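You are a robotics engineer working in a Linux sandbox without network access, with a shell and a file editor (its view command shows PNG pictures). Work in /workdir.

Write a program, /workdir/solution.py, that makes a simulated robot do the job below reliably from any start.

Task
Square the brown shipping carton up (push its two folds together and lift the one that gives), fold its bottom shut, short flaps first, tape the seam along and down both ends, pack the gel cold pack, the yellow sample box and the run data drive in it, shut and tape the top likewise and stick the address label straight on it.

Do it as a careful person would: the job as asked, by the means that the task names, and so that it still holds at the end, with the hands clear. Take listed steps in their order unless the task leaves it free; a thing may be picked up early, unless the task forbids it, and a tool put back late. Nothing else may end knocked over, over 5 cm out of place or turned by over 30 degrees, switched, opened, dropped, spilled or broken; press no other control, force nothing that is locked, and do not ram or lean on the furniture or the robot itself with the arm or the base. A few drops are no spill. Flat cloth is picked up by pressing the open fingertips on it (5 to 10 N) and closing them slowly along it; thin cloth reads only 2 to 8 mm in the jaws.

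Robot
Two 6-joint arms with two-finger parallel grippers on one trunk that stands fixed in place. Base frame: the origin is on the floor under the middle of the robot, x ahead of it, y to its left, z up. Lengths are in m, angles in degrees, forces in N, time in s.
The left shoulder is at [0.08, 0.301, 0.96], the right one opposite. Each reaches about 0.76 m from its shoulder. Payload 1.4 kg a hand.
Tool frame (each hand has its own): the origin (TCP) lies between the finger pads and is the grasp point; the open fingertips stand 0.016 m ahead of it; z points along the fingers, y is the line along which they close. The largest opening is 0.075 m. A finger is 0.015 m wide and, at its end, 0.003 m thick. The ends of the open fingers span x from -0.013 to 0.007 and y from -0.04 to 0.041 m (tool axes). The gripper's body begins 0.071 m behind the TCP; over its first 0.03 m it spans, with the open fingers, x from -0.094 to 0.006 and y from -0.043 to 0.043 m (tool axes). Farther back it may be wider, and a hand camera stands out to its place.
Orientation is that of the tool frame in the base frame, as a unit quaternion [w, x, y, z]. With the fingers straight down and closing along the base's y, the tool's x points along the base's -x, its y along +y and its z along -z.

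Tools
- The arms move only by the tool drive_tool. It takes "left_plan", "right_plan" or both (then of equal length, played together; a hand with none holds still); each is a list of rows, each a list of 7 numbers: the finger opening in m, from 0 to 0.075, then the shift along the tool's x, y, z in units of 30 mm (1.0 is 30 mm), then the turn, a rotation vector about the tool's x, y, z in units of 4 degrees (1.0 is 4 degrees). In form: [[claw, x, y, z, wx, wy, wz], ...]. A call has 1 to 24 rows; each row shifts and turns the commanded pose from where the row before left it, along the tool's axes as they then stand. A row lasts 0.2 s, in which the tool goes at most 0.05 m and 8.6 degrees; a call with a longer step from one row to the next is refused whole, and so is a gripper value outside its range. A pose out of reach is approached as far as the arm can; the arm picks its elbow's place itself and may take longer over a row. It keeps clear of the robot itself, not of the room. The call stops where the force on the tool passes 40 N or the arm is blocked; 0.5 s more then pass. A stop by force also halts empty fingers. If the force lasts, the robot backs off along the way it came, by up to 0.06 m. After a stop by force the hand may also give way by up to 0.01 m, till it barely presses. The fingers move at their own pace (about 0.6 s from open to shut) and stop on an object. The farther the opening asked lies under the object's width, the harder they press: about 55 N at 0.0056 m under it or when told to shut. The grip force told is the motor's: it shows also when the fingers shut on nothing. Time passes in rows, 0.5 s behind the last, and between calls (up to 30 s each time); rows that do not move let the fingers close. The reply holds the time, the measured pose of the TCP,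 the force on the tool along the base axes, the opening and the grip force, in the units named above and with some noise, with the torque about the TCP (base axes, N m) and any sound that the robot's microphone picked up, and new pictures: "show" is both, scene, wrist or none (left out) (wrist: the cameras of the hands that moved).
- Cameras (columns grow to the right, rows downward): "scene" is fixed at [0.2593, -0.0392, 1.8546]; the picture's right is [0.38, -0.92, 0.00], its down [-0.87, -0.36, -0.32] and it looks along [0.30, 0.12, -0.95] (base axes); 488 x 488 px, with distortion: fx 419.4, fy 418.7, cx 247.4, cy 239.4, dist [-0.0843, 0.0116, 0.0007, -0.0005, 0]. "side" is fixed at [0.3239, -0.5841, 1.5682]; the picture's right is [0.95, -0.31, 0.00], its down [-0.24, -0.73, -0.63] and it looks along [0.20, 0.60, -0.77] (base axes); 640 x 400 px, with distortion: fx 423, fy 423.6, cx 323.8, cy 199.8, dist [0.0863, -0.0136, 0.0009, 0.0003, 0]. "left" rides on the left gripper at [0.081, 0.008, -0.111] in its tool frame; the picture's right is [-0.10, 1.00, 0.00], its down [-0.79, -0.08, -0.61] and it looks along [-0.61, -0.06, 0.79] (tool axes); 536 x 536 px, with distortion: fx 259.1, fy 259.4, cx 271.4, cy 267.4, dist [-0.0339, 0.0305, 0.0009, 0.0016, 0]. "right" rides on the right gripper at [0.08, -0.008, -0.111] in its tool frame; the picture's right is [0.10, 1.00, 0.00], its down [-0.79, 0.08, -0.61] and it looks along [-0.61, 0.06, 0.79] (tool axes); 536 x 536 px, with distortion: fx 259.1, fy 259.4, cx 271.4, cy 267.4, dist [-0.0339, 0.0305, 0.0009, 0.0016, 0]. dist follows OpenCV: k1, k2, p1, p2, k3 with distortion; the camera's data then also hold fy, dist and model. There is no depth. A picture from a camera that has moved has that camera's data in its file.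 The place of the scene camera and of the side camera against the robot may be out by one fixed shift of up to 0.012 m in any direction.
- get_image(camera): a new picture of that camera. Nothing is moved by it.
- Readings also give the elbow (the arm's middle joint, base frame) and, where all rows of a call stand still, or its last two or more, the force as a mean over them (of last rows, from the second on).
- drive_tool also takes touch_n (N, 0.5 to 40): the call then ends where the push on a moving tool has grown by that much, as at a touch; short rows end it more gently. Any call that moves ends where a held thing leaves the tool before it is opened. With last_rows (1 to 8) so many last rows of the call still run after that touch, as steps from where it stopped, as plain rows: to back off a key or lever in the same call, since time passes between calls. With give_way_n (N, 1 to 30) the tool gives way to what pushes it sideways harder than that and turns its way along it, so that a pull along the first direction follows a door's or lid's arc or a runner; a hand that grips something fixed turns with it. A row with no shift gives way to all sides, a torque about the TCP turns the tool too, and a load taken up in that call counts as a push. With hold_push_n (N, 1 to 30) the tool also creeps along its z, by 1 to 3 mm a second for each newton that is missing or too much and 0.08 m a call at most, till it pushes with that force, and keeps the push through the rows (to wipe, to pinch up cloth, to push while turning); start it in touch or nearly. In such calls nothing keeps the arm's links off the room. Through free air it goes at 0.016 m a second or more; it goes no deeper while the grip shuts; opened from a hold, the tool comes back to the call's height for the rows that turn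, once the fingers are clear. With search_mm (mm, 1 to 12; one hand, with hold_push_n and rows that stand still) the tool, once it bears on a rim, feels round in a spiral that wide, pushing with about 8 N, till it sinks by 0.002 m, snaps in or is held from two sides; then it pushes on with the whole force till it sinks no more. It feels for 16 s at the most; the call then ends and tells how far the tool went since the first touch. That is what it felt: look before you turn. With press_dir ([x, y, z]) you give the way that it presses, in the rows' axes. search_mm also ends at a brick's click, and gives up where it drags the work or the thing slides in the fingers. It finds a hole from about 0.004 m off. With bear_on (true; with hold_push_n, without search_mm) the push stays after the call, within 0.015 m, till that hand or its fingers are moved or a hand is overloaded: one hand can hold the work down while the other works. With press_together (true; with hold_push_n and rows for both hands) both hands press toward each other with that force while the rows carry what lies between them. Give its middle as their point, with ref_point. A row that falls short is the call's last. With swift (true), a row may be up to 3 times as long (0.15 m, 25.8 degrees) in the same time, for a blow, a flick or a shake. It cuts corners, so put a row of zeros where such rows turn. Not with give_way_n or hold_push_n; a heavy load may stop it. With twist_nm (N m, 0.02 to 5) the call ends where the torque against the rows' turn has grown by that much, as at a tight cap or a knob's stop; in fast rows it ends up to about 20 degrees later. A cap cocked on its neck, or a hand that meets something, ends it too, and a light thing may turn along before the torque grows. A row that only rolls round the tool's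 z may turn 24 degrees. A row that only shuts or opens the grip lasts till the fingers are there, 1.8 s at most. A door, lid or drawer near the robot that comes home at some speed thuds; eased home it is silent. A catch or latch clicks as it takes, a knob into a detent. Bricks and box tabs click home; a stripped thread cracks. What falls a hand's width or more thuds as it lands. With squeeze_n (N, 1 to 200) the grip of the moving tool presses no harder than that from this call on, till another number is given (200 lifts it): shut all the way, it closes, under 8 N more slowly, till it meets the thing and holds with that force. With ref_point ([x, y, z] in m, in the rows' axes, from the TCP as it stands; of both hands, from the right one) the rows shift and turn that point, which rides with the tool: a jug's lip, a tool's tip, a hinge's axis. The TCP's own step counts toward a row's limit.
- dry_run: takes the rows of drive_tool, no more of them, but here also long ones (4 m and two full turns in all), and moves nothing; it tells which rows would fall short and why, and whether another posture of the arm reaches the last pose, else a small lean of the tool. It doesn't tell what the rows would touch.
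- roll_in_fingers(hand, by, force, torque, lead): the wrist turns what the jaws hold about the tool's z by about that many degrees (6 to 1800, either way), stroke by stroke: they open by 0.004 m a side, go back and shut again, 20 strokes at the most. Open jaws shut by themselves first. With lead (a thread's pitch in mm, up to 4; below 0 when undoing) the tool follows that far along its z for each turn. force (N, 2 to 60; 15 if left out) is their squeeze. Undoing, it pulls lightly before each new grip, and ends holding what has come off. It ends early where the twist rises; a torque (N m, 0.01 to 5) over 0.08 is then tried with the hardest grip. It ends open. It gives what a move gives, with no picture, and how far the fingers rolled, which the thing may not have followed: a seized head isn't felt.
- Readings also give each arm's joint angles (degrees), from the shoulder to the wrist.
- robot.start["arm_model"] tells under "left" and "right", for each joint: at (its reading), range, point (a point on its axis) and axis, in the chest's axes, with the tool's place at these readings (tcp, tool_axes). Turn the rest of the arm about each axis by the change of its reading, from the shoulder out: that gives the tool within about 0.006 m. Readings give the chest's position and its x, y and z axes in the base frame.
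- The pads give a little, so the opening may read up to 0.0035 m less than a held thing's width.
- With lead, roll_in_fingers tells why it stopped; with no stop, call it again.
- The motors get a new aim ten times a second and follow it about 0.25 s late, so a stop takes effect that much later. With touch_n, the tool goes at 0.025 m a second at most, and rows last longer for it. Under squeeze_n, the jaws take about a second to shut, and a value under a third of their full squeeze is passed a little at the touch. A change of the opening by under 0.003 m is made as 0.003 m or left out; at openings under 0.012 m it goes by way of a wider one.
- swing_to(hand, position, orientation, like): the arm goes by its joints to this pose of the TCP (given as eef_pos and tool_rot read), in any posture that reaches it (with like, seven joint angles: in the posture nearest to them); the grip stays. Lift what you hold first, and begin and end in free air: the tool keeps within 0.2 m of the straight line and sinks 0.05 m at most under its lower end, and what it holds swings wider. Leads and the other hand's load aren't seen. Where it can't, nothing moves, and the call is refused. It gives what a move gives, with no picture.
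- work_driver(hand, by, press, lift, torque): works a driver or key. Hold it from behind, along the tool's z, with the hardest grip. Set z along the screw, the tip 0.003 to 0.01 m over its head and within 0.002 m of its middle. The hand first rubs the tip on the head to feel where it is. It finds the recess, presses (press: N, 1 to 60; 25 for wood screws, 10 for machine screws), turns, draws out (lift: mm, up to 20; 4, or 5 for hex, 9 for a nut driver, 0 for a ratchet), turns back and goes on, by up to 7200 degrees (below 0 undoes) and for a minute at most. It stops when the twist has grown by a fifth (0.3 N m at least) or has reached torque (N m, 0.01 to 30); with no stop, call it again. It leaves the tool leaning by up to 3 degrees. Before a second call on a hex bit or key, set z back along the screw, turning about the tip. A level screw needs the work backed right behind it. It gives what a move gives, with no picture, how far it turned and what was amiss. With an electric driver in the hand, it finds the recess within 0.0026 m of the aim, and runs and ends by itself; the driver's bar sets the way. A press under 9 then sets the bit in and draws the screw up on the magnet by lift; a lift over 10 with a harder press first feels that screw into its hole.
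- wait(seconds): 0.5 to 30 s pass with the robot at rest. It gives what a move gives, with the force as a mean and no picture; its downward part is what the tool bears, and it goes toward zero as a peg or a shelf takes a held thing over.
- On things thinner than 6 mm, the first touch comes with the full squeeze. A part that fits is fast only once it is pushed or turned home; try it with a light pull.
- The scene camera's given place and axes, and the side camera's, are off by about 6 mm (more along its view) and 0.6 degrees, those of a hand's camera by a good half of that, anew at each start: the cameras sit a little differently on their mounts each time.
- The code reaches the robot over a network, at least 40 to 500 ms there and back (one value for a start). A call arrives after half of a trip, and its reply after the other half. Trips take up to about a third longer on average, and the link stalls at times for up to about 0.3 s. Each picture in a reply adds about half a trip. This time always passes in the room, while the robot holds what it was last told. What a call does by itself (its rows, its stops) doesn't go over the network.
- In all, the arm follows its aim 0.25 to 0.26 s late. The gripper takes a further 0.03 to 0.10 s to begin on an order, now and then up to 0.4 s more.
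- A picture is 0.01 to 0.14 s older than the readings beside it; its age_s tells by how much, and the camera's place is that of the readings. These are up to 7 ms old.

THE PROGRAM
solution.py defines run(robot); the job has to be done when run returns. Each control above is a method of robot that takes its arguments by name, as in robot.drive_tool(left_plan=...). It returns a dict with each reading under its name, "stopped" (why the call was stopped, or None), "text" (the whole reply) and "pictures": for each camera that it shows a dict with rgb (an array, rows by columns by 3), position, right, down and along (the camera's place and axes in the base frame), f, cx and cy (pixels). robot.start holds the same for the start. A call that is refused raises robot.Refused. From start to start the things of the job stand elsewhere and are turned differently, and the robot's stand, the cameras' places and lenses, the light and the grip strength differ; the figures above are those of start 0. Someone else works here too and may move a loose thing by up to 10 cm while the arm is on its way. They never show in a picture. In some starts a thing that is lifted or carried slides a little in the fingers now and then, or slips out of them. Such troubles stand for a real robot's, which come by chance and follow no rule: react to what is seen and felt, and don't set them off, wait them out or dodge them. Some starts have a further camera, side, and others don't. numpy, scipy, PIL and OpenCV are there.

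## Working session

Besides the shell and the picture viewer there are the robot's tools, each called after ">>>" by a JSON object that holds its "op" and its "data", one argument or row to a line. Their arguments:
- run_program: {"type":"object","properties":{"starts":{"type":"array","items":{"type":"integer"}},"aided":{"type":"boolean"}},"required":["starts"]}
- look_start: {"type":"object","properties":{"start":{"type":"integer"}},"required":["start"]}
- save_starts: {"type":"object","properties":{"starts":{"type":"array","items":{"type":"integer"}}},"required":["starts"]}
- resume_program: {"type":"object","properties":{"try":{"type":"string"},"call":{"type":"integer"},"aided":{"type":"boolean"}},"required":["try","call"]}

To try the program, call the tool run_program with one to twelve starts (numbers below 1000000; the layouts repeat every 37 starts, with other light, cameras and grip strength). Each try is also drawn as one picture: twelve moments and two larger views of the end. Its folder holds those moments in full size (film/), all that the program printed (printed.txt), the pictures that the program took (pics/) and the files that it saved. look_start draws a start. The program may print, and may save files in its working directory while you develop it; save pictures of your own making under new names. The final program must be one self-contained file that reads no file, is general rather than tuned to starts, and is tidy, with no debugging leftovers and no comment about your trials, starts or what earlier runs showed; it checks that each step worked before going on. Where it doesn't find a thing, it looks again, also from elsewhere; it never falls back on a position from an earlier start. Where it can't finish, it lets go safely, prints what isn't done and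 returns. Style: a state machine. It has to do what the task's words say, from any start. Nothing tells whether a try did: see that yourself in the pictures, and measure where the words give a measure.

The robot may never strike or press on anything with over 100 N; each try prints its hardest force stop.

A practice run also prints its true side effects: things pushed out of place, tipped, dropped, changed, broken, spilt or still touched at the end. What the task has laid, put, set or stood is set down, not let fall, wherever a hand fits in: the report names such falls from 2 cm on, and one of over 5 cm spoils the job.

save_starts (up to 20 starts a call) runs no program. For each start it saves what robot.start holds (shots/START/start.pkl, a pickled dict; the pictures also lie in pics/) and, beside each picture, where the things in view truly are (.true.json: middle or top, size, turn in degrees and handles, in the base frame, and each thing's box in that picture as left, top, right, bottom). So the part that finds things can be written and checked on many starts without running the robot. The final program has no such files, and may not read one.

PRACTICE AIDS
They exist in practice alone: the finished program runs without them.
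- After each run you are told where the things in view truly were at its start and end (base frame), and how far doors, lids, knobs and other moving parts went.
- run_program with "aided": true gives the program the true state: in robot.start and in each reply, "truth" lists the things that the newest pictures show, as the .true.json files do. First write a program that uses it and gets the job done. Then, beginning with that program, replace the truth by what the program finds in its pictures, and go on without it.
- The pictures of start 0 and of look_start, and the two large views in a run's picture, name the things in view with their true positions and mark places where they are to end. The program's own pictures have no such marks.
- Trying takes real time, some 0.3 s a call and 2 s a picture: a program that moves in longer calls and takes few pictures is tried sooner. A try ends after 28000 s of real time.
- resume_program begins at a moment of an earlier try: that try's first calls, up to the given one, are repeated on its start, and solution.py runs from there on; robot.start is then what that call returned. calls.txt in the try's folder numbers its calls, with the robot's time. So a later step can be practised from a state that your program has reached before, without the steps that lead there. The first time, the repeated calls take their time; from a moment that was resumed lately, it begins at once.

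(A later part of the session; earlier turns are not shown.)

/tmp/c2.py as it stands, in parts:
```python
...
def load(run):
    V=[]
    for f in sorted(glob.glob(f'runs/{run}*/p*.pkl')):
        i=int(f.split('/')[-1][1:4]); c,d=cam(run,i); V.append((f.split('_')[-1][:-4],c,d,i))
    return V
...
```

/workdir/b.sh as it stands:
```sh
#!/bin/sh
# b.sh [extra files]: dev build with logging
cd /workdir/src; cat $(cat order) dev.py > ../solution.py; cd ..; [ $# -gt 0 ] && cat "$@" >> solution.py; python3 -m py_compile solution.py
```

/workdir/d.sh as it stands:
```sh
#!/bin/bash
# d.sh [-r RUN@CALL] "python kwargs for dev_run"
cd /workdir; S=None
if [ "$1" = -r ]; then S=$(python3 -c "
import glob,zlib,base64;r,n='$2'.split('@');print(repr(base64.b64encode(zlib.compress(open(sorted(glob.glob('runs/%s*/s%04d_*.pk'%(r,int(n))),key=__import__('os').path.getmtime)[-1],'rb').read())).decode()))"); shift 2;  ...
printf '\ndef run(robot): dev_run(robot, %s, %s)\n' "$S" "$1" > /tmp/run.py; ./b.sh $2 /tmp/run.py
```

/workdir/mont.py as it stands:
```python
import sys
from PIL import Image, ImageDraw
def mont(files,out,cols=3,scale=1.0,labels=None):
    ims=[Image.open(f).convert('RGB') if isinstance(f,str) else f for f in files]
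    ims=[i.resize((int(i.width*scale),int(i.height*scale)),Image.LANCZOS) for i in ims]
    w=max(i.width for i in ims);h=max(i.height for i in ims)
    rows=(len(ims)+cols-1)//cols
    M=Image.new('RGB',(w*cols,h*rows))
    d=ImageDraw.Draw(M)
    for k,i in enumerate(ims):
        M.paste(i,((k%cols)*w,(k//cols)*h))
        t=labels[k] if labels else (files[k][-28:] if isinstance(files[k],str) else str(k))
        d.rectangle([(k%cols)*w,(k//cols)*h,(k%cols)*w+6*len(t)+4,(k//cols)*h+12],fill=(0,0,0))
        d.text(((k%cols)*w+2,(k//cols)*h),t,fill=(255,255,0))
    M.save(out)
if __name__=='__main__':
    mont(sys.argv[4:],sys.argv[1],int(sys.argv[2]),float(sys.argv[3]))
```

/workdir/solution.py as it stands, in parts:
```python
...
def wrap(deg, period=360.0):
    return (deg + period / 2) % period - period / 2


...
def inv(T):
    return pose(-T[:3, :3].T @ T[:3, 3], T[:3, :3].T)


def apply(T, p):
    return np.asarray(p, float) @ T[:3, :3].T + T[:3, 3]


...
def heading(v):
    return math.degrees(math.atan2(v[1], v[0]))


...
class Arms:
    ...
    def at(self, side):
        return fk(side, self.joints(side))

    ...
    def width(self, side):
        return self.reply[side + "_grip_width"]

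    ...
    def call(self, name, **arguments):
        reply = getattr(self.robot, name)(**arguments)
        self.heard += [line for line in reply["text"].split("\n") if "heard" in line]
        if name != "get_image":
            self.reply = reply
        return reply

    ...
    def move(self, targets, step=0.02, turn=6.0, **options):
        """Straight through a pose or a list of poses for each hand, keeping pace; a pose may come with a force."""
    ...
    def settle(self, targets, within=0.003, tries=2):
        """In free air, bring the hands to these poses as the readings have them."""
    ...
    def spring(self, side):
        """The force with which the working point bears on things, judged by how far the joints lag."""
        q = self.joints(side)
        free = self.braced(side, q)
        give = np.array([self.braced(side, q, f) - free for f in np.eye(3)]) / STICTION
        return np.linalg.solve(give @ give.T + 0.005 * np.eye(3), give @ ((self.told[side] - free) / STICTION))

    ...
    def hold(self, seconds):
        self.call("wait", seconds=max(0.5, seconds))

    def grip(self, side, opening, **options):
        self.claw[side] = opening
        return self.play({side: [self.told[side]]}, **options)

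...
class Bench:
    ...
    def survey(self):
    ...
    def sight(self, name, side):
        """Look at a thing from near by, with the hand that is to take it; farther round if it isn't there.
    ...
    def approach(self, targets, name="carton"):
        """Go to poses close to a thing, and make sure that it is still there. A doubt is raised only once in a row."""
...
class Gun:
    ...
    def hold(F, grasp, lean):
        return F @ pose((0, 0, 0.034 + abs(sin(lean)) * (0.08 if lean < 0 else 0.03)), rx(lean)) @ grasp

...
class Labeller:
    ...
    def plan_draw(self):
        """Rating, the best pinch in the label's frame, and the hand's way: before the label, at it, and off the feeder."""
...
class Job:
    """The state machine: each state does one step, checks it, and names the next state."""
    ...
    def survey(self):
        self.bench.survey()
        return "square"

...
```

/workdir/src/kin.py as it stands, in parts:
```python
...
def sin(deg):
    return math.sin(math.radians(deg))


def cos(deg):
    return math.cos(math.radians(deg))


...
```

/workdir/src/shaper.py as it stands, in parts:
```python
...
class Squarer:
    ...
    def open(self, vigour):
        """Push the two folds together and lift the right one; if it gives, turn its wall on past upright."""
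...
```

```bash
cd /workdir; cmp solution.py old/final_c21a.py && echo same; P=runs/129_start310/pics; python3 mont.py v/a.png 3 0.8 $P/716_side.png $P/720_side.png $P/724_side.png $P/739_side.png $P/718_right.png $P/725_right.png
```

```text
same
```

View /workdir/v/a.png

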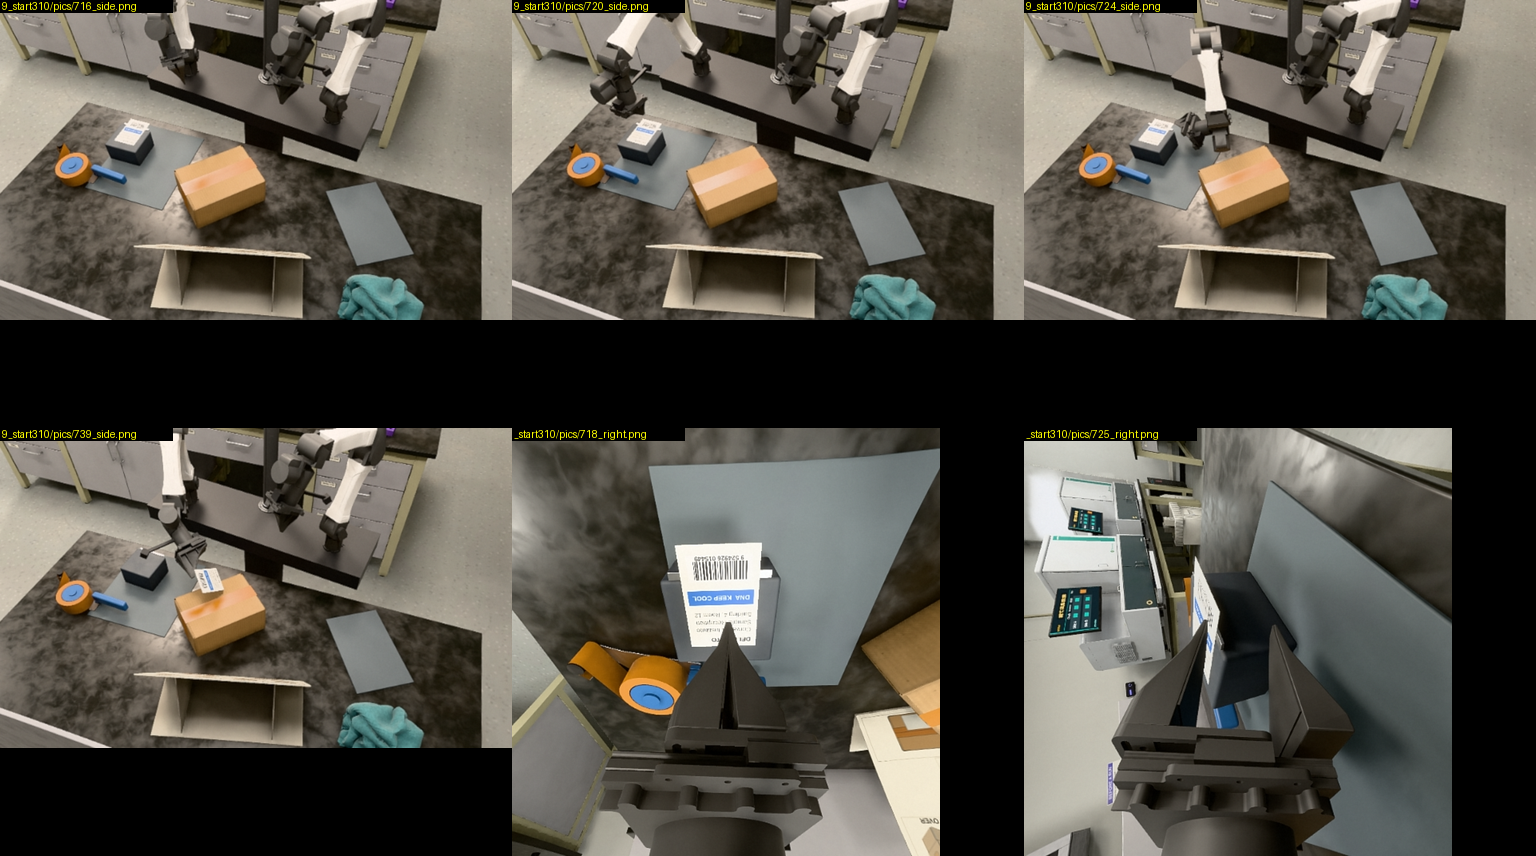

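```bash
cd /workdir; cat > /tmp/m.py <<'EOF'
import glob, json, numpy as np
from PIL import Image, ImageDraw
from mont import mont
ends={305:(0.481,0.063,-38),306:(0.538,0.044,-56),307:(0.543,0.038,-49),308:(0.492,0.049,-50),309:(0.555,0.004,-56),310:(0.51,0.132,-36),311:(0.483,0.119,-40),312:(0.51,0.093,-46),313:(0.497,0.074,-45),314:(0.534,0.064,-50),315:(0.518,0.056,-50),316:(0.498,0.114,-52)}
ims=[];labs=[]
for s,(x,y,t) in ends.items():
    f=sorted(glob.glob('runs/129_start%d/pics/*_scene.png'%s))[-1]
    j=json.load(open(f[:-4]+'.json'))
    a=np.radians(t+90); c=np.array([x-0.085*np.cos(a),y-0.085*np.sin(a),0.82])-j['position']
    fx=j.get('f',j.get('fx'))
    u=j['cx']+fx*(c@j['right'])/(c@j['along']); v=j['cy']+fx*(c@j['down'])/(c@j['along'])
    r=0.19*fx/(c@j['along'])
    ims.append(Image.open(f).convert('RGB').crop((int(u-r),int(v-r),int(u+r),int(v+r))).resize((340,340),Image.LANCZOS)); labs.append('%d %s'%(s,f[-13:]))
mont(ims,'v/a.png',4,1,labs)
EOF
PYTHONPATH=. python3 /tmp/m.py
```

```text
(no output)
```

View /workdir/v/a.png

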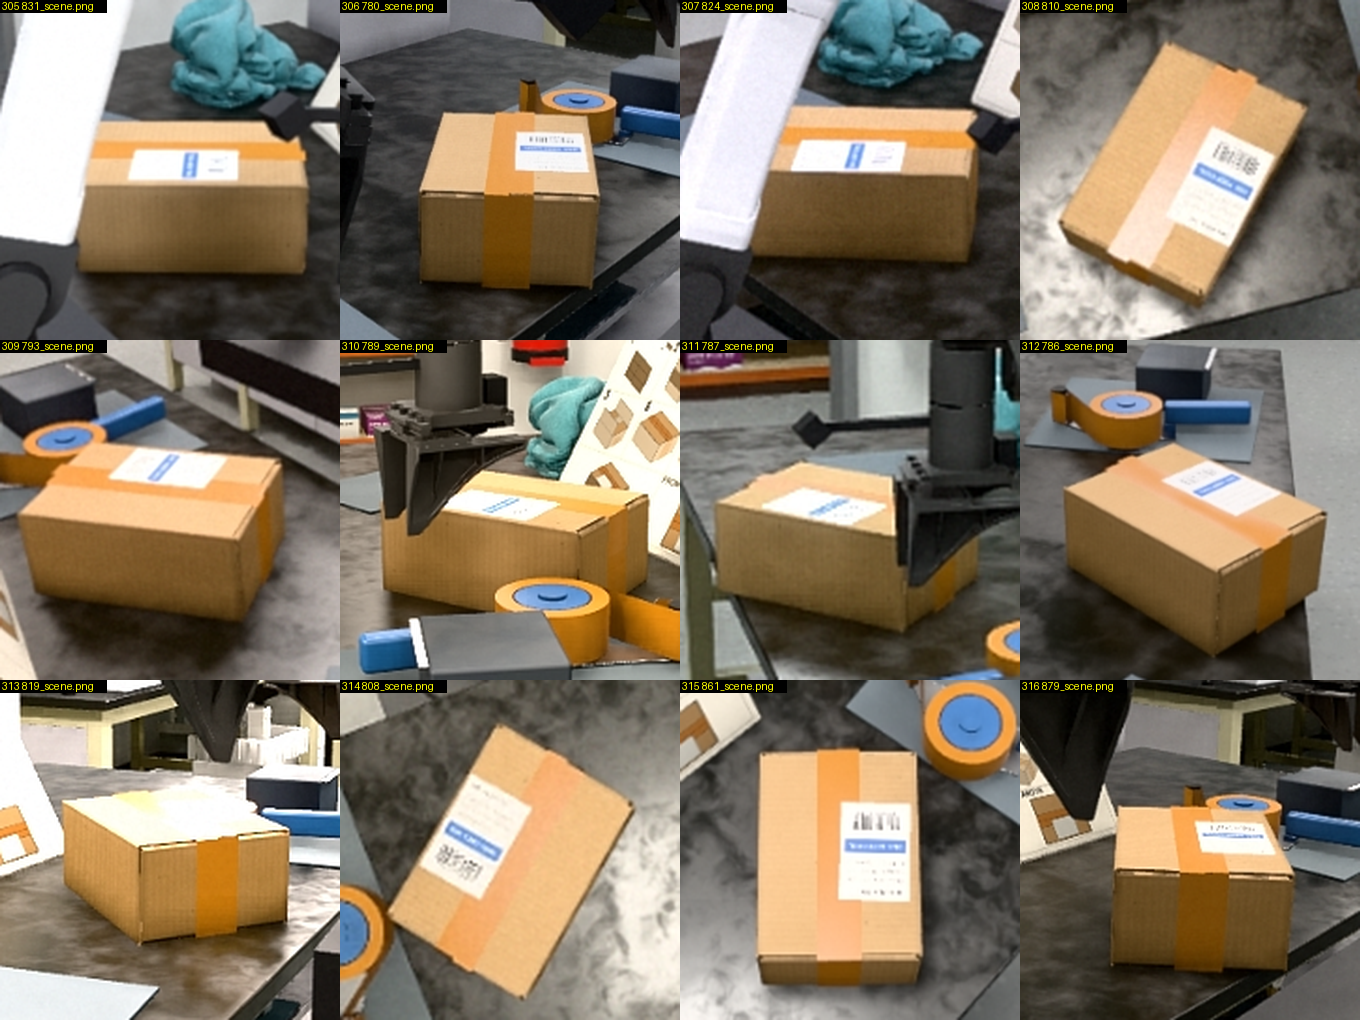

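```bash
cd /workdir; cmp solution.py old/final_c21a.py && echo same
```

```text
same
```

```bash
cd /workdir && cat > src/x1.py <<'EOF'
def feeder(job, tag):
    b = job.bench
    for c in b.eyes.fixed: b.arms.call('get_image', camera=c)
    F = b.places['address label']; o = []
    for n in ('label feeder', 'address label'):
        t = DEV['T'].get(n)
        if t: o += [n[:7], (apply(inv(F), t['centre']) * 1000).round(), round(wrap(t['yaw'] - heading(F[:3, 0]), 90)), 'tilt', t.get('tilt'), 'age', DEV['n'] - DEV['fresh'][n]]
    log('FD', tag, 'p%d' % DEV['pic'], *o, 'tcp', (apply(inv(F), b.arms.at('right')[:3, 3]) * 1000).round(), b.arms.width('right'), b.arms.spring('right').round())
def probe(job):
    job.bench.survey(); s = job.labeller; arms = s.arms
    s.bench.sight('address label', 'right')
    value, pinch, path = s.plan_draw(); log('pinch', value, pinch[:3, 3], pinch[:3, 2])
    arms.claw['right'] = 0.045
    s.bench.approach({'right': path[0]}, 'address label')
    arms.settle({'right': path[0]}); feeder(job, 'before')
    arms.settle({'right': path[1]}); feeder(job, 'at')
    arms.grip('right', 0.0, squeeze_n=30); arms.hold(0.5); feeder(job, 'pinched')
    for i, T in enumerate(path[2:]):
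        arms.move({'right': T}, 0.008); feeder(job, 'up%d' % i)
    return 'done'
Job.probe = probe
EOF
./d.sh "first='probe', again=0" src/x1.py && python3 -c "import ast;ast.parse(open('solution.py').read())"
```

```text
(no output)
```

>>> {"op": "run_program", "data": {
  "starts": [310,305],
  "aided": true
}}

```text
start 310: the program ran to its end; ended at 138 s after 76 calls; force stops 0; side effects: parcel label is still touched; picture: runs/130_start310/film.png
truly, at the start (base frame, m): brown shipping carton middle [0.39, 0.223, 0.742], turned -66.0 degrees; gel cold pack middle [0.412, 0.591, 0.757], turned 136.0 degrees; brown shipping carton inside top [0.349, 0.205, 0.828], turned -66.0 degrees; yellow sample box middle [0.341, 0.533, 0.765], turned 132.0 degrees; run data drive middle [0.27, 0.474, 0.754], turned 129.0 degrees; address label middle [0.406, -0.328, 0.821], turned -83.0 degrees; brown shipping carton back bottom flap middle [0.373, 0.029, 0.752], turned to 0.0 degrees (shut 90.0, open 0.0); brown shipping carton right bottom flap middle [0.391, -0.001, 0.745], turned to -0.0 degrees (shut 90.0, open 0.0); brown shipping carton front bottom flap middle [0.304, 0.185, 0.742], turned to 0.0 degrees (shut 90.0, open 0.0); brown shipping carton left bottom flap middle [0.293, 0.218, 0.749], turned to 0.0 degrees (shut 90.0, open 0.0); outgoing goods board middle [0.341, 0.533, 0.742], turned 129.0 degrees; brown shipping carton left wall middle [0.376, 0.255, 0.749], turned to 2.0 degrees (shut 90.0, open 0.0); brown shipping carton back wall middle [0.459, 0.068, 0.752], turned to 178.0 degrees (shut 90.0, open 0.0); brown shipping carton left top flap middle [0.458, 0.291, 0.749], turned to 0.0 degrees (shut 90.0, open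 0.0); brown shipping carton front top flap middle [0.476, 0.261, 0.742], turned to 0.0 degrees (shut 90.0, open 0.0); blue tape gun middle [0.43, -0.17, 0.774], turned 17.0 degrees
truly, at the end (base frame, m): brown shipping carton middle [0.39, 0.223, 0.742], turned -66.0 degrees; gel cold pack middle [0.412, 0.591, 0.757], turned 136.0 degrees; brown shipping carton inside top [0.349, 0.205, 0.828], turned -66.0 degrees; yellow sample box middle [0.341, 0.533, 0.765], turned 132.0 degrees; run data drive middle [0.27, 0.474, 0.754], turned 129.0 degrees; address label middle [0.393, -0.321, 0.887], turned -84.0 degrees; label feeder middle [0.42, -0.316, 0.782], turned -86.0 degrees; packing tool board middle [0.451, -0.247, 0.742], turned -83.0 degrees; blue tape gun middle [0.43, -0.17, 0.774], turned 17.0 degrees; outgoing goods board middle [0.341, 0.533, 0.742], turned 129.0 degrees; brown shipping carton right bottom flap middle [0.391, -0.001, 0.745], turned to -0.0 degrees (shut 90.0, open 0.0); brown shipping carton left wall middle [0.376, 0.255, 0.749], turned to 2.0 degrees (shut 90.0, open 0.0); brown shipping carton left bottom flap middle [0.293, 0.218, 0.749], turned to 0.0 degrees (shut 90.0, open 0.0); brown shipping carton back bottom flap middle [0.373, 0.029, 0.752], turned to 0.0 degrees (shut 90.0, open 0.0); brown shipping carton left top flap middle [0.458, 0.291, 0.749], turned to 0.0 degrees (shut 90.0, open 0.0); brown shipping carton front bottom flap middle [0.304, 0.185, 0.742], turned to 0.0 degrees (shut 90.0, open 0.0)
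truly, parts that move: brown shipping carton back bottom flap turns from 90 (shut) to 0 (open) degrees: 0 at the start, 0 to 0 on the way, 0 at the end; brown shipping carton right bottom flap turns from 90 (shut) to 0 (open) degrees: -0 at the start, -0 to -0 on the way, -0 at the end; brown shipping carton front bottom flap turns from 90 (shut) to 0 (open) degrees: 0 at the start, 0 to 0 on the way, 0 at the end; brown shipping carton left bottom flap turns from 90 (shut) to 0 (open) degrees: 0 at the start, 0 to 0 on the way, 0 at the end; brown shipping carton left wall turns from 90 (shut) to 0 (open) degrees: 2 at the start, 2 to 2 on the way, 2 at the end; brown shipping carton back wall turns from 90 (shut) to 0 (open) degrees: 178 at the start, 178 to 178 on the way, 178 at the end; brown shipping carton left top flap turns from 90 (shut) to 0 (open) degrees: 0 at the start, 0 to 0 on the way, 0 at the end; brown shipping carton front top flap turns from 90 (shut) to 0 (open) degrees: 0 at the start, 0 to 0 on the way, 0 at the end

start 305: the program ran to its end; ended at 126 s after 76 calls; force stops 0; side effects: parcel label is still touched; picture: runs/130_start305/film.png
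truly, at the start (base frame, m): brown shipping carton middle [0.45, -0.016, 0.742], turned -91.0 degrees; gel cold pack middle [0.51, 0.203, 0.757], turned 25.0 degrees; brown shipping carton inside top [0.406, -0.015, 0.828], turned -91.0 degrees; yellow sample box middle [0.481, 0.29, 0.765], turned 21.0 degrees; run data drive middle [0.453, 0.378, 0.754], turned 17.0 degrees; address label middle [0.33, -0.529, 0.821], turned -94.0 degrees; brown shipping carton back bottom flap middle [0.353, -0.184, 0.752], turned to 0.0 degrees (shut 90.0, open 0.0); brown shipping carton front bottom flap middle [0.356, -0.014, 0.742], turned to 0.0 degrees (shut 90.0, open 0.0); brown shipping carton left bottom flap middle [0.361, 0.021, 0.749], turned to 0.0 degrees (shut 90.0, open 0.0); brown shipping carton right bottom flap middle [0.356, -0.219, 0.745], turned to -0.0 degrees (shut 90.0, open 0.0); brown shipping carton back wall middle [0.447, -0.185, 0.752], turned to 178.0 degrees (shut 90.0, open 0.0); brown shipping carton left wall middle [0.451, 0.019, 0.749], turned to 2.0 degrees (shut 90.0, open 0.0); brown shipping carton back top flap middle [0.54, -0.187, 0.752], turned to 0.0 degrees (shut 90.0, open 0.0); brown shipping carton front top flap middle [0.544, -0.018, 0.742], turned to 0.0 degrees (shut 90.0, open 0.0); brown shipping carton left top flap middle [0.541, 0.018, 0.749], turned to 0.0 degrees (shut 90.0, open 0.0); blue tape gun middle [0.384, -0.378, 0.774], turned 6.0 degrees
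truly, at the end (base frame, m): brown shipping carton middle [0.45, -0.016, 0.742], turned -91.0 degrees; gel cold pack middle [0.51, 0.203, 0.757], turned 25.0 degrees; brown shipping carton inside top [0.406, -0.015, 0.828], turned -91.0 degrees; yellow sample box middle [0.481, 0.29, 0.765], turned 21.0 degrees; run data drive middle [0.453, 0.378, 0.754], turned 17.0 degrees; address label middle [0.341, -0.537, 0.904], turned -84.0 degrees; label feeder middle [0.361, -0.542, 0.782], turned -92.0 degrees; packing tool board middle [0.393, -0.466, 0.742], turned -93.0 degrees; blue tape gun middle [0.387, -0.39, 0.774], turned 8.0 degrees; brown shipping carton right bottom flap middle [0.356, -0.219, 0.745], turned to -0.0 degrees (shut 90.0, open 0.0); brown shipping carton back bottom flap middle [0.353, -0.184, 0.752], turned to 0.0 degrees (shut 90.0, open 0.0); brown shipping carton back wall middle [0.447, -0.185, 0.752], turned to 178.0 degrees (shut 90.0, open 0.0); outgoing goods board middle [0.481, 0.29, 0.742], turned 18.0 degrees; brown shipping carton back top flap middle [0.54, -0.187, 0.752], turned to 0.0 degrees (shut 90.0, open 0.0)
truly, parts that move: brown shipping carton back bottom flap turns from 90 (shut) to 0 (open) degrees: 0 at the start, 0 to 0 on the way, 0 at the end; brown shipping carton front bottom flap turns from 90 (shut) to 0 (open) degrees: 0 at the start, 0 to 0 on the way, 0 at the end; brown shipping carton left bottom flap turns from 90 (shut) to 0 (open) degrees: 0 at the start, 0 to 0 on the way, 0 at the end; brown shipping carton right bottom flap turns from 90 (shut) to 0 (open) degrees: -0 at the start, -0 to -0 on the way, -0 at the end; brown shipping carton back wall turns from 90 (shut) to 0 (open) degrees: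 178 at the start, 178 to 178 on the way, 178 at the end; brown shipping carton left wall turns from 90 (shut) to 0 (open) degrees: 2 at the start, 2 to 2 on the way, 2 at the end; brown shipping carton back top flap turns from 90 (shut) to 0 (open) degrees: 0 at the start, 0 to 0 on the way, 0 at the end; brown shipping carton front top flap turns from 90 (shut) to 0 (open) degrees: 0 at the start, 0 to 0 on the way, 0 at the end
```

```bash
cd /workdir; for d in runs/130_*; do echo $d; grep "FD\|pinch\|END\|>>" $d/log.txt | cut -c1-260; done
```

```text
runs/130_start305
  >>#29 ["right hand out of reach, approached as far as the arm can: row 23 (row 23: the arm would meet the robot's body; short by 0.003 m and 2.0 degrees)"]
pinch 0.313 [-0.047, 0.028, 0.0] [0.032, -0.927, -0.375]
FD before p30 label f [25.0, 4.0, 42.0] 0 tilt 0 age 0 address [-1.0, 3.0, 81.0] 0 tilt 0 age 0 tcp [-49.0, 69.0, 82.0] 0.045 [1.0, -1.0, -0.0]
FD at p32 label f [26.0, -1.0, 42.0] 1 tilt 0 age 0 address [0.0, -1.0, 81.0] 1 tilt 0 age 0 tcp [-57.0, 29.0, 79.0] 0.045 [3.0, -2.0, 0.0]
FD pinched p34 label f [31.0, -8.0, 42.0] 2 tilt 0 age 0 address [22.0, -12.0, 82.0] 6 tilt 5 age 0 tcp [-43.0, 17.0, 89.0] 0.0 [-2.0, 12.0, -1.0]
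FD up0 p36 label f [31.0, -8.0, 42.0] 2 tilt 0 age 0 address [12.0, -8.0, 92.0] 8 tilt 20 age 0 tcp [-53.0, 19.0, 105.0] 0.0 [-2.0, 12.0, 1.0]
FD up1 p38 label f [31.0, -8.0, 42.0] 2 tilt 0 age 0 address [14.0, -6.0, 117.0] 9 tilt 34 age 0 tcp [-50.0, 18.0, 136.0] 0.0 [-3.0, 13.0, 1.0]
FD up2 p40 label f [31.0, -8.0, 42.0] 2 tilt 0 age 0 address [11.0, -4.0, 164.0] 10 tilt 46 age 0 tcp [-50.0, 18.0, 187.0] 0.0 [-2.0, 13.0, 1.0]
END done #76 real 191
runs/130_start310
pinch 0.287 [-0.047, 0.028, 0.0] [0.435, -0.819, -0.375]
FD before p30 label f [24.0, -0.0, 42.0] -1 tilt 0 age 0 address [-3.0, 0.0, 81.0] -1 tilt 0 age 0 tcp [-67.0, 62.0, 80.0] 0.045 [-1.0, 1.0, 0.0]
FD at p32 label f [24.0, -0.0, 42.0] -1 tilt 0 age 0 address [-3.0, 0.0, 81.0] -1 tilt 0 age 0 tcp [-48.0, 26.0, 80.0] 0.045 [-1.0, 1.0, 1.0]
FD pinched p34 label f [23.0, -1.0, 43.0] -1 tilt 1 age 0 address [-3.0, -1.0, 81.0] -1 tilt 1 age 0 tcp [-49.0, 25.0, 82.0] 0.012 [-3.0, 2.0, 0.0]
FD up0 p36 label f [14.0, 0.0, 47.0] 2 tilt 5 age 0 address [-13.0, -3.0, 85.0] 1 tilt 3 age 0 tcp [-62.0, 24.0, 89.0] 0.009 [-3.0, 3.0, 3.0]
FD up1 p38 label f [13.0, 10.0, 42.0] -4 tilt 0 age 0 address [-8.0, 5.0, 106.0] 0 tilt 32 age 0 tcp [-55.0, 29.0, 130.0] 0.0 [-1.0, 1.0, 2.0]
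FD up2 p40 label f [13.0, 10.0, 42.0] -4 tilt 0 age 0 address [-15.0, 9.0, 147.0] -2 tilt 56 age 0 tcp [-57.0, 28.0, 179.0] 0.0 [-0.0, 1.0, 1.0]
END done #76 real 198
```

```bash
cd /workdir; cp old/final_c21a.py solution.py; grep -H "label pinched\|label out" runs/*/log.txt | sed 's#runs/##; s#/log.txt:label##' | cut -c1-170 | tail -60; tail -22 runs/130_start310/calls.txt | tr '\n' ';'; grep -n "def grip" -A14 src/rig.py; grep -n "def move" -A32 src/rig.py
```

```text
091_start155 pinched p256 [0.0, 2.0, 83.0] yaw 0 tilt 5 tcp [-53.0, 28.0, 77.0] 0.01 [1.0, -1.0, 1.0] 0
091_start155 out p257 [-7.0, 9.0, 155.0] yaw -1 tilt 53 tcp [-56.0, 27.0, 182.0] 0.0 [1.0, 1.0, 1.0] 0
091_start172 pinched p261 [0.0, -1.0, 84.0] yaw 0 tilt 5 tcp [-57.0, 25.0, 78.0] 0.009 [2.0, 1.0, 1.0] 0
091_start172 out p262 [2.0, 5.0, 158.0] yaw 3 tilt 51 tcp [-53.0, 22.0, 185.0] 0.0 [-4.0, 11.0, 2.0] 0
091_start174 pinched p252 [0.0, 0.0, 83.0] yaw -1 tilt 5 tcp [-55.0, 28.0, 80.0] 0.009 [4.0, -2.0, -0.0] 0
091_start174 out p253 [-4.0, 7.0, 153.0] yaw -3 tilt 53 tcp [-54.0, 27.0, 183.0] 0.0 [0.0, 1.0, 1.0] 0
091_start178 pinched p242 [0.0, -1.0, 84.0] yaw 2 tilt 5 tcp [-54.0, 28.0, 77.0] 0.009 [2.0, -1.0, 1.0] 0
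091_start178 out p243 [-3.0, 3.0, 160.0] yaw 4 tilt 51 tcp [-55.0, 25.0, 185.0] 0.001 [-1.0, 4.0, 1.0] 0
091_start179 pinched p239 [1.0, -2.0, 84.0] yaw 1 tilt 5 tcp [-54.0, 28.0, 77.0] 0.009 [3.0, -1.0, 1.0] 0
091_start179 out p240 [-6.0, 6.0, 155.0] yaw 3 tilt 52 tcp [-58.0, 26.0, 182.0] 0.0 [1.0, 3.0, 1.0] 0
091_start182 pinched p238 [-1.0, 2.0, 83.0] yaw 1 tilt 5 tcp [-55.0, 29.0, 79.0] 0.01 [4.0, -3.0, -1.0] 0
091_start182 out p239 [-3.0, 5.0, 154.0] yaw 3 tilt 52 tcp [-55.0, 24.0, 182.0] 0.0 [-1.0, 5.0, 2.0] 0
091_start183 pinched p231 [0.0, 3.0, 83.0] yaw 1 tilt 5 tcp [-54.0, 27.0, 79.0] 0.009 [1.0, -1.0, 0.0] 0
091_start183 out p232 [-4.0, 13.0, 153.0] yaw 2 tilt 52 tcp [-57.0, 27.0, 181.0] 0.0 [0.0, 1.0, 0.0] 0
091_start184 pinched p273 [-1.0, 1.0, 83.0] yaw -1 tilt 5 tcp [-55.0, 28.0, 80.0] 0.009 [4.0, -2.0, -1.0] 0
091_start184 out p274 [-4.0, 7.0, 155.0] yaw -1 tilt 52 tcp [-55.0, 24.0, 183.0] 0.0 [-2.0, 3.0, 1.0] 0
095_start195 pinched p240 [2.0, -0.0, 84.0] yaw 1 tilt 5 tcp [-55.0, 27.0, 79.0] 0.009 [1.0, 0.0, -0.0] 0
095_start195 out p241 [-1.0, 6.0, 153.0] yaw 4 tilt 51 tcp [-57.0, 22.0, 182.0] 0.0 [-2.0, 4.0, 2.0] 0
095_start203 pinched p250 [2.0, -1.0, 84.0] yaw 1 tilt 5 tcp [-54.0, 29.0, 80.0] 0.009 [3.0, -3.0, -2.0] 0
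095_start203 out p251 [-2.0, 7.0, 149.0] yaw 1 tilt 53 tcp [-55.0, 27.0, 180.0] 0.0 [-1.0, 1.0, 1.0] 0
095_start204 pinched p254 [-1.0, 2.0, 83.0] yaw 1 tilt 5 tcp [-54.0, 28.0, 79.0] 0.009 [4.0, -3.0, -0.0] 0
095_start204 out p255 [-6.0, 6.0, 158.0] yaw 2 tilt 52 tcp [-57.0, 23.0, 186.0] 0.0 [-2.0, 6.0, 1.0] 0
095_start207 pinched p317 [-1.0, 0.0, 81.0] yaw 0 tilt 1 tcp [-48.0, 27.0, 83.0] 0.011 [0.0, -1.0, -2.0] 0
095_start207 out p318 [-13.0, 9.0, 151.0] yaw -1 tilt 55 tcp [-58.0, 27.0, 183.0] 0.0 [0.0, 1.0, -0.0] 0
095_start212 pinched p273 [1.0, 1.0, 84.0] yaw -1 tilt 5 tcp [-54.0, 28.0, 79.0] 0.009 [3.0, -3.0, -1.0] 0
095_start212 out p274 [-2.0, 9.0, 152.0] yaw 0 tilt 52 tcp [-56.0, 28.0, 181.0] 0.0 [-1.0, 1.0, 1.0] 0
095_start213 pinched p235 [-0.0, 2.0, 83.0] yaw 2 tilt 5 tcp [-59.0, 27.0, 81.0] 0.008 [3.0, -1.0, -0.0] 0
095_start213 out p236 [3.0, 11.0, 154.0] yaw 7 tilt 51 tcp [-52.0, 24.0, 182.0] 0.0 [-3.0, 7.0, 3.0] 0
095_start214 pinched p274 [35.0, -11.0, 84.0] yaw 7 tilt 8 tcp [-34.0, 19.0, 90.0] 0.0 [-2.0, 8.0, -1.0] 0
095_start214 out p275 [15.0, -0.0, 168.0] yaw 11 tilt 46 tcp [-48.0, 21.0, 190.0] 0.0 [-1.0, 7.0, 1.0] 0
095_start218 pinched p237 [-1.0, 2.0, 81.0] yaw 0 tilt 1 tcp [-48.0, 24.0, 83.0] 0.02 [-3.0, 5.0, 2.0] 0
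095_start218 out p238 [-22.0, 13.0, 142.0] yaw -5 tilt 58 tcp [-58.0, 28.0, 181.0] 0.0 [-0.0, 0.0, 0.0] 0
101_start222 pinched p299 [0.0, 2.0, 83.0] yaw 0 tilt 5 tcp [-54.0, 31.0, 82.0] 0.01 [4.0, -2.0, -0.0] 0
101_start222 out p300 [-1.0, 0.0, 160.0] yaw 0 tilt 53 tcp [-54.0, 22.0, 190.0] 0.0 [0.0, 2.0, 0.0] 0
101_start227 pinched p263 [3.0, -1.0, 84.0] yaw 0 tilt 6 tcp [-53.0, 28.0, 80.0] 0.009 [2.0, -1.0, -1.0] 0
101_start227 out p264 [-2.0, 7.0, 147.0] yaw 0 tilt 52 tcp [-55.0, 27.0, 177.0] 0.0 [-2.0, 2.0, 1.0] 0
101_start230 pinched p258 [-1.0, 1.0, 87.0] yaw -1 tilt 9 tcp [-55.0, 26.0, 80.0] 0.008 [2.0, -0.0, 0.0] 0
101_start230 out p259 [-1.0, 9.0, 157.0] yaw 4 tilt 51 tcp [-53.0, 24.0, 185.0] 0.0 [-2.0, 6.0, 2.0] 0
101_start236 pinched p247 [-2.0, -2.0, 84.0] yaw 0 tilt 5 tcp [-54.0, 28.0, 80.0] 0.009 [3.0, -1.0, 0.0] 0
101_start236 out p248 [-6.0, -0.0, 122.0] yaw -1 tilt 32 tcp [-58.0, 27.0, 145.0] 0.002 [-5.0, 9.0, 13.0] 0
101_start238 pinched p237 [-2.0, 2.0, 83.0] yaw -1 tilt 5 tcp [-55.0, 28.0, 81.0] 0.009 [1.0, -2.0, -1.0] 0
101_start238 out p238 [-5.0, 9.0, 151.0] yaw 0 tilt 53 tcp [-55.0, 25.0, 181.0] 0.0 [-1.0, 3.0, 1.0] 0
101_start242 pinched p254 [0.0, 5.0, 83.0] yaw 0 tilt 5 tcp [-53.0, 29.0, 79.0] 0.009 [2.0, -2.0, -0.0] 0
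101_start242 out p255 [-6.0, 12.0, 158.0] yaw 0 tilt 52 tcp [-55.0, 29.0, 187.0] 0.0 [2.0, -1.0, -0.0] 0
101_start243 pinched p279 [-0.0, 4.0, 81.0] yaw 0 tilt 0 tcp [-46.0, 27.0, 83.0] 0.012 [-2.0, 1.0, -1.0] 0
101_start243 out p280 [-16.0, 12.0, 145.0] yaw -3 tilt 56 tcp [-57.0, 27.0, 178.0] 0.001 [-1.0, 1.0, 1.0] 0
101_start247 pinched p227 [-0.0, -4.0, 83.0] yaw 0 tilt 5 tcp [-52.0, 28.0, 82.0] 0.009 [1.0, -2.0, -1.0] 0
101_start247 out p228 [-5.0, 5.0, 148.0] yaw 1 tilt 53 tcp [-53.0, 26.0, 181.0] 0.0 [-2.0, 2.0, 0.0] 0
101_start248 pinched p242 [-1.0, -1.0, 86.0] yaw -4 tilt 9 tcp [-54.0, 28.0, 81.0] 0.009 [3.0, -2.0, -1.0] 0
101_start248 out p243 [-2.0, 5.0, 154.0] yaw -1 tilt 52 tcp [-53.0, 24.0, 184.0] 0.0 [-1.0, 4.0, 1.0] 0
101_start254 pinched p261 [-4.0, 7.0, 92.0] yaw 10 tilt 17 tcp [-53.0, -29.0, 81.0] 0.015 [2.0, 1.0, -0.0] 0
101_start254 out p262 [-2.0, -10.0, 142.0] yaw -6 tilt 55 tcp [-56.0, -26.0, 182.0] 0.0 [-0.0, -3.0, 2.0] 0
101_start256 pinched p243 [1.0, 2.0, 84.0] yaw 0 tilt 10 tcp [-47.0, 27.0, 81.0] 0.012 [-3.0, 2.0, 0.0] 0
101_start256 out p244 [-23.0, 4.0, 116.0] yaw -5 tilt 30 tcp [-69.0, 29.0, 143.0] 0.002 [-2.0, 6.0, 12.0] 0
118_start281 pinched p341 [-0.0, -2.0, 84.0] yaw 0 tilt 3 tcp [-48.0, 21.0, 87.0] 0.014 [-3.0, 2.0, -1.0] 0
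118_start281 out p342 [-10.0, 12.0, 144.0] yaw -3 tilt 58 tcp [-58.0, 27.0, 180.0] 0.0 [0.0, 0.0, 0.0] 0
118_start287 pinched p237 [-3.0, 0.0, 83.0] yaw 1 tilt 5 tcp [-56.0, 26.0, 79.0] 0.008 [3.0, 0.0, 1.0] 0
118_start287 out p238 [1.0, 11.0, 155.0] yaw 6 tilt 51 tcp [-52.0, 25.0, 184.0] 0.0 [-2.0, 5.0, 3.0] 0
118_start291 pinched p257 [-1.0, 5.0, 88.0] yaw 0 tilt 7 tcp [-54.0, -28.0, 81.0] 0.014 [2.0, 0.0, -0.0] 0
118_start291 out p258 [-2.0, -15.0, 143.0] yaw -10 tilt 54 tcp [-58.0, -28.0, 183.0] 0.0 [0.0, 1.0, -1.0] 0
55 120.2 s get_image;56 120.6 s get_image;57 121.0 s get_image;58 122.2 s drive_tool;59 122.5 s get_image;60 122.9 s get_image;61 124.2 s drive_tool;62 124.5 s get_image;63 124.9 s get_image;64 127.7 s drive_tool;65 129.0 s wait;66 129.2 s get_image;67 129.7 s get_image;68 131.7 s drive_tool;69 131.9 s get_image;70 132.4 s get_image;71 134.1 s drive_tool;72 134.3 s get_image;73 134.7 s get_image;74 137.0 s drive_tool;75 137.3 s get_image;76 137.7 s get_image;209:    def grip(self, side, opening, **options):
210-        self.claw[side] = opening
211-        return self.play({side: [self.told[side]]}, **options)
212-
213-    def anchor(self, side):
214-        """After a stop the commanded pose is known only roughly: set it afresh, in free air."""
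215-        q = np.clip(ik(side, self.sent[side], AS_READ)[0], Q_LOW + 1, Q_HIGH - 1)
216-        T = fk(side, q, AS_READ)
217-        x, y, z, w = Rotation.from_matrix(T[:3, :3]).as_quat()
218-        try:
219-            self.call("swing_to", hand=side, position=T[:3, 3].tolist(), orientation=[w, x, y, z],
220-                      like=np.insert(q, 2, 0).tolist())
221-        except self.robot.Refused:
222-            return
223-        self.sent[side] = T
145:    def move(self, targets, step=0.02, turn=6.0, **options):
146-        """Straight through a pose or a list of poses for each hand, keeping pace; a pose may come with a force."""
147-        stages = {side: [self.command(side, *(t if isinstance(t, tuple) else (t,))) for t in (T if isinstance(T, list) else [T])]
148-                  for side, T in targets.items()}
149-        paths = {side: [self.aimed(side)] for side in stages}
150-        for i in range(max(len(poses) for poses in stages.values())):
151-            legs = {side: (paths[side][-1], poses[min(i, len(poses) - 1)]) for side, poses in stages.items()}
152-            count = max(paces(a, b, step, turn) for a, b in legs.values())
153-            for side, (a, b) in legs.items():
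154-                paths[side] += [blend(a, b, (k + 1) / count) for k in range(count)]
155-        arrived = self.play({side: ik_rows(side, np.array(path[1:]))[0] for side, path in paths.items()}, **options)
156-        if not arrived and any(words in self.reply["text"] for words in ("passed its limit", "was blocked")):
157-            raise Again("a hand met something hard")
158-        return arrived
159-
160-    def left_over(self, targets):
161-        return {side: self.point(side, T) - self.point(side) for side, T in targets.items()}
162-
163-    def settle(self, targets, within=0.003, tries=2):
164-        """In free air, bring the hands to these poses as the readings have them."""
165-        self.move(targets)
166-        for _ in range(tries):
167-            astray = {side: targets[side] for side, v in self.left_over(targets).items() if np.linalg.norm(v) > within}
168-            if not astray:
169-                break
170-            for side, T in astray.items():
171-                self.trim[side] += 0.8 * np.clip(ik(side, T)[0] - self.joints(side), -3, 3)
172-            self.move(astray)
173-
174-    def spring(self, side):
175-        """The force with which the working point bears on things, judged by how far the joints lag."""
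176-        q = self.joints(side)
177-        free = self.braced(side, q)
```

```bash
cd /workdir && grep -n "for out, up in" runs/101_start236/solution.py runs/091_start155/solution.py runs/077*/solution.py | cut -c1-220; grep -A8 "label pinched" runs/101_start236/log.txt runs/101_start256/log.txt -h | cut -c1-200; grep -H "label pinched\|label out" runs/*/log.txt | sed 's#runs/##; s#/log.txt:label##' | cut -c1-170 | head -n -60 | tail -30; python3 mont.py v/a.png 3 0.8 runs/101_start236/p247*.png runs/101_start236/p248*.png runs/101_start256/p243*.png runs/101_start256/p244*.png runs/130_start310/p033*.png runs/130_start310/p035*.png
```

```text
runs/101_start236/solution.py:2223:        stacks = [F @ pose((-out, 0, up)) @ self.PINCHES for out, up in ((0, 0), (0.01, 0.02), (0.01, 0.05), (0.01, 0.1))]
runs/091_start155/solution.py:2145:        stacks = [F @ pose((-out, 0, up)) @ self.PINCHES for out, up in ((0, 0), (0.01, 0.02), (0.01, 0.05), (0.01, 0.1))]
runs/077_start38/solution.py:1984:        stacks = [F @ pose((-out, 0, up)) @ self.PINCHES for out, up in ((0, 0), (0.01, 0.02), (0.01, 0.05), (0.01, 0.1))]
runs/077_start39/solution.py:1984:        stacks = [F @ pose((-out, 0, up)) @ self.PINCHES for out, up in ((0, 0), (0.01, 0.02), (0.01, 0.05), (0.01, 0.1))]
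runs/077_start40/solution.py:1984:        stacks = [F @ pose((-out, 0, up)) @ self.PINCHES for out, up in ((0, 0), (0.01, 0.02), (0.01, 0.05), (0.01, 0.1))]
runs/077_start43/solution.py:1984:        stacks = [F @ pose((-out, 0, up)) @ self.PINCHES for out, up in ((0, 0), (0.01, 0.02), (0.01, 0.05), (0.01, 0.1))]
runs/077_start46/solution.py:1984:        stacks = [F @ pose((-out, 0, up)) @ self.PINCHES for out, up in ((0, 0), (0.01, 0.02), (0.01, 0.05), (0.01, 0.1))]
runs/077_start49/solution.py:1984:        stacks = [F @ pose((-out, 0, up)) @ self.PINCHES for out, up in ((0, 0), (0.01, 0.02), (0.01, 0.05), (0.01, 0.1))]
label pinched p247 [-2.0, -2.0, 84.0] yaw 0 tilt 5 tcp [-54.0, 28.0, 80.0] 0.009 [3.0, -1.0, 0.0] 0
label out p248 [-6.0, -0.0, 122.0] yaw -1 tilt 32 tcp [-58.0, 27.0, 145.0] 0.002 [-5.0, 9.0, 13.0] 0
STATE lay_label #724 sim 1009 real 3008 cpu 51
rating stick the label on 0.85
glance carton p251 0.915 0.915
label seen [-0.0, -0.001, 0.984] 0.68 0.968
label true p254 [-42.0, 2.0, 52.0] yaw 1 tilt 0 tcp [-72.0, -54.0, 67.0] 0.012 [0.0, -0.0, -1.0] 0
STATE stick_label #738 sim 1026 real 3062 cpu 51
label seen [0.001, 0.0, 0.606] 0.739 0.977
--
label pinched p243 [1.0, 2.0, 84.0] yaw 0 tilt 10 tcp [-47.0, 27.0, 81.0] 0.012 [-3.0, 2.0, 0.0] 0
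label out p244 [-23.0, 4.0, 116.0] yaw -5 tilt 30 tcp [-69.0, 29.0, 143.0] 0.002 [-2.0, 6.0, 12.0] 0
STATE lay_label #712 sim 1027 real 2961 cpu 53
rating stick the label on 0.678
glance carton p247 0.888 0.887
label seen [-0.007, -0.0, -3.798] 0.772 0.952
label true p250 [-39.0, -5.0, 52.0] yaw -3 tilt 0 tcp [-71.0, -55.0, 65.0] 0.012 [-1.0, -1.0, -0.0] 0
STATE lay_label #728 sim 1049 real 3030 cpu 53
rating stick the label on 0.795
081_start132 pinched p244 [0.0, 3.0, 82.0] yaw 0 tilt 8 tcp [-46.0, 24.0, 92.0] 0.0 [-2.0, 2.0, -3.0] 0
081_start132 out p245 [-19.0, 10.0, 155.0] yaw -2 tilt 53 tcp [-56.0, 27.0, 183.0] 0.0 [-1.0, 1.0, -1.0] 0
081_start134 pinched p225 [7.0, -11.0, 81.0] yaw 5 tilt 3 tcp [-56.0, 21.0, 87.0] 0.001 [2.0, 4.0, -1.0] 0
081_start134 out p226 [8.0, -3.0, 161.0] yaw 11 tilt 47 tcp [-52.0, 20.0, 187.0] 0.0 [-2.0, 10.0, 1.0] 0
081_start136 pinched p232 [-0.0, 0.0, 83.0] yaw 0 tilt 5 tcp [-55.0, 28.0, 80.0] 0.009 [3.0, -2.0, 0.0] 0
081_start136 out p233 [1.0, 6.0, 154.0] yaw 1 tilt 52 tcp [-52.0, 25.0, 184.0] 0.0 [-2.0, 3.0, 1.0] 0
081_start144 pinched p249 [2.0, 5.0, 80.0] yaw 5 tilt 0 tcp [-48.0, 22.0, 91.0] 0.001 [1.0, -1.0, -5.0] 0
081_start144 out p250 [-18.0, 22.0, 147.0] yaw 0 tilt 59 tcp [-59.0, 27.0, 182.0] 0.0 [0.0, 1.0, 0.0] 0
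081_start38 pinched p223 [3.0, 1.0, 83.0] yaw 0 tilt 5 tcp [-54.0, 28.0, 78.0] 0.009 [3.0, -1.0, 0.0] 0
081_start38 out p224 [-3.0, 8.0, 157.0] yaw 2 tilt 52 tcp [-56.0, 26.0, 184.0] 0.0 [-0.0, 1.0, 1.0] 0
081_start85 pinched p260 [-3.0, -1.0, 83.0] yaw 0 tilt 5 tcp [-56.0, 26.0, 77.0] 0.009 [1.0, 1.0, 0.0] 0
081_start85 out p261 [-5.0, 8.0, 149.0] yaw 3 tilt 52 tcp [-55.0, 23.0, 177.0] 0.0 [-2.0, 5.0, 2.0] 0
081_start88 pinched p228 [-2.0, -1.0, 84.0] yaw 2 tilt 5 tcp [-55.0, 28.0, 79.0] 0.009 [3.0, -1.0, -0.0] 0
081_start88 out p229 [-6.0, -2.0, 150.0] yaw 1 tilt 52 tcp [-56.0, 22.0, 179.0] 0.0 [-3.0, 6.0, 4.0] 0
081_start94 pinched p244 [1.0, 3.0, 83.0] yaw 0 tilt 5 tcp [-54.0, 29.0, 81.0] 0.009 [4.0, -3.0, -0.0] 0
081_start94 out p245 [-7.0, 13.0, 154.0] yaw 2 tilt 52 tcp [-59.0, 28.0, 184.0] 0.0 [3.0, -1.0, -0.0] 0
087_start150 pinched p252 [-1.0, 1.0, 83.0] yaw 0 tilt 5 tcp [-53.0, 30.0, 80.0] 0.01 [3.0, -3.0, -1.0] 0
087_start150 out p253 [-12.0, 5.0, 152.0] yaw 2 tilt 53 tcp [-61.0, 23.0, 182.0] 0.0 [-1.0, 3.0, 1.0] 0
087_start154 pinched p250 [-2.0, 1.0, 83.0] yaw 1 tilt 4 tcp [-57.0, 26.0, 80.0] 0.008 [3.0, -1.0, -1.0] 0
087_start154 out p251 [-0.0, 5.0, 147.0] yaw 4 tilt 52 tcp [-52.0, 21.0, 178.0] 0.0 [-1.0, 3.0, 2.0] 0
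087_start156 pinched p212 [-2.0, 4.0, 83.0] yaw 2 tilt 5 tcp [-55.0, 27.0, 80.0] 0.009 [2.0, -1.0, 0.0] 0
087_start156 out p213 [-4.0, 12.0, 152.0] yaw 4 tilt 52 tcp [-55.0, 26.0, 181.0] 0.0 [-2.0, 4.0, 1.0] 0
087_start161 pinched p231 [0.0, 2.0, 83.0] yaw 1 tilt 5 tcp [-54.0, 28.0, 77.0] 0.009 [2.0, -1.0, 1.0] 0
087_start161 out p232 [-1.0, 8.0, 156.0] yaw 3 tilt 52 tcp [-51.0, 24.0, 183.0] 0.0 [-5.0, 9.0, 1.0] 0
087_start163 pinched p228 [-1.0, 2.0, 83.0] yaw 1 tilt 5 tcp [-56.0, 27.0, 80.0] 0.008 [3.0, -2.0, -1.0] 0
087_start163 out p229 [1.0, 8.0, 149.0] yaw 6 tilt 52 tcp [-52.0, 22.0, 178.0] 0.0 [-3.0, 5.0, 2.0] 0
087_start165 pinched p234 [-3.0, 2.0, 83.0] yaw 1 tilt 4 tcp [-56.0, 26.0, 79.0] 0.009 [2.0, -0.0, 0.0] 0
087_start165 out p235 [-6.0, 9.0, 155.0] yaw 3 tilt 52 tcp [-56.0, 24.0, 184.0] 0.0 [-1.0, 5.0, 2.0] 0
087_start166 pinched p240 [-1.0, -0.0, 83.0] yaw 0 tilt 5 tcp [-54.0, 28.0, 79.0] 0.01 [3.0, -2.0, -0.0] 0
087_start166 out p241 [-5.0, 9.0, 154.0] yaw 1 tilt 52 tcp [-56.0, 29.0, 183.0] 0.0 [2.0, -0.0, -0.0] 0
```

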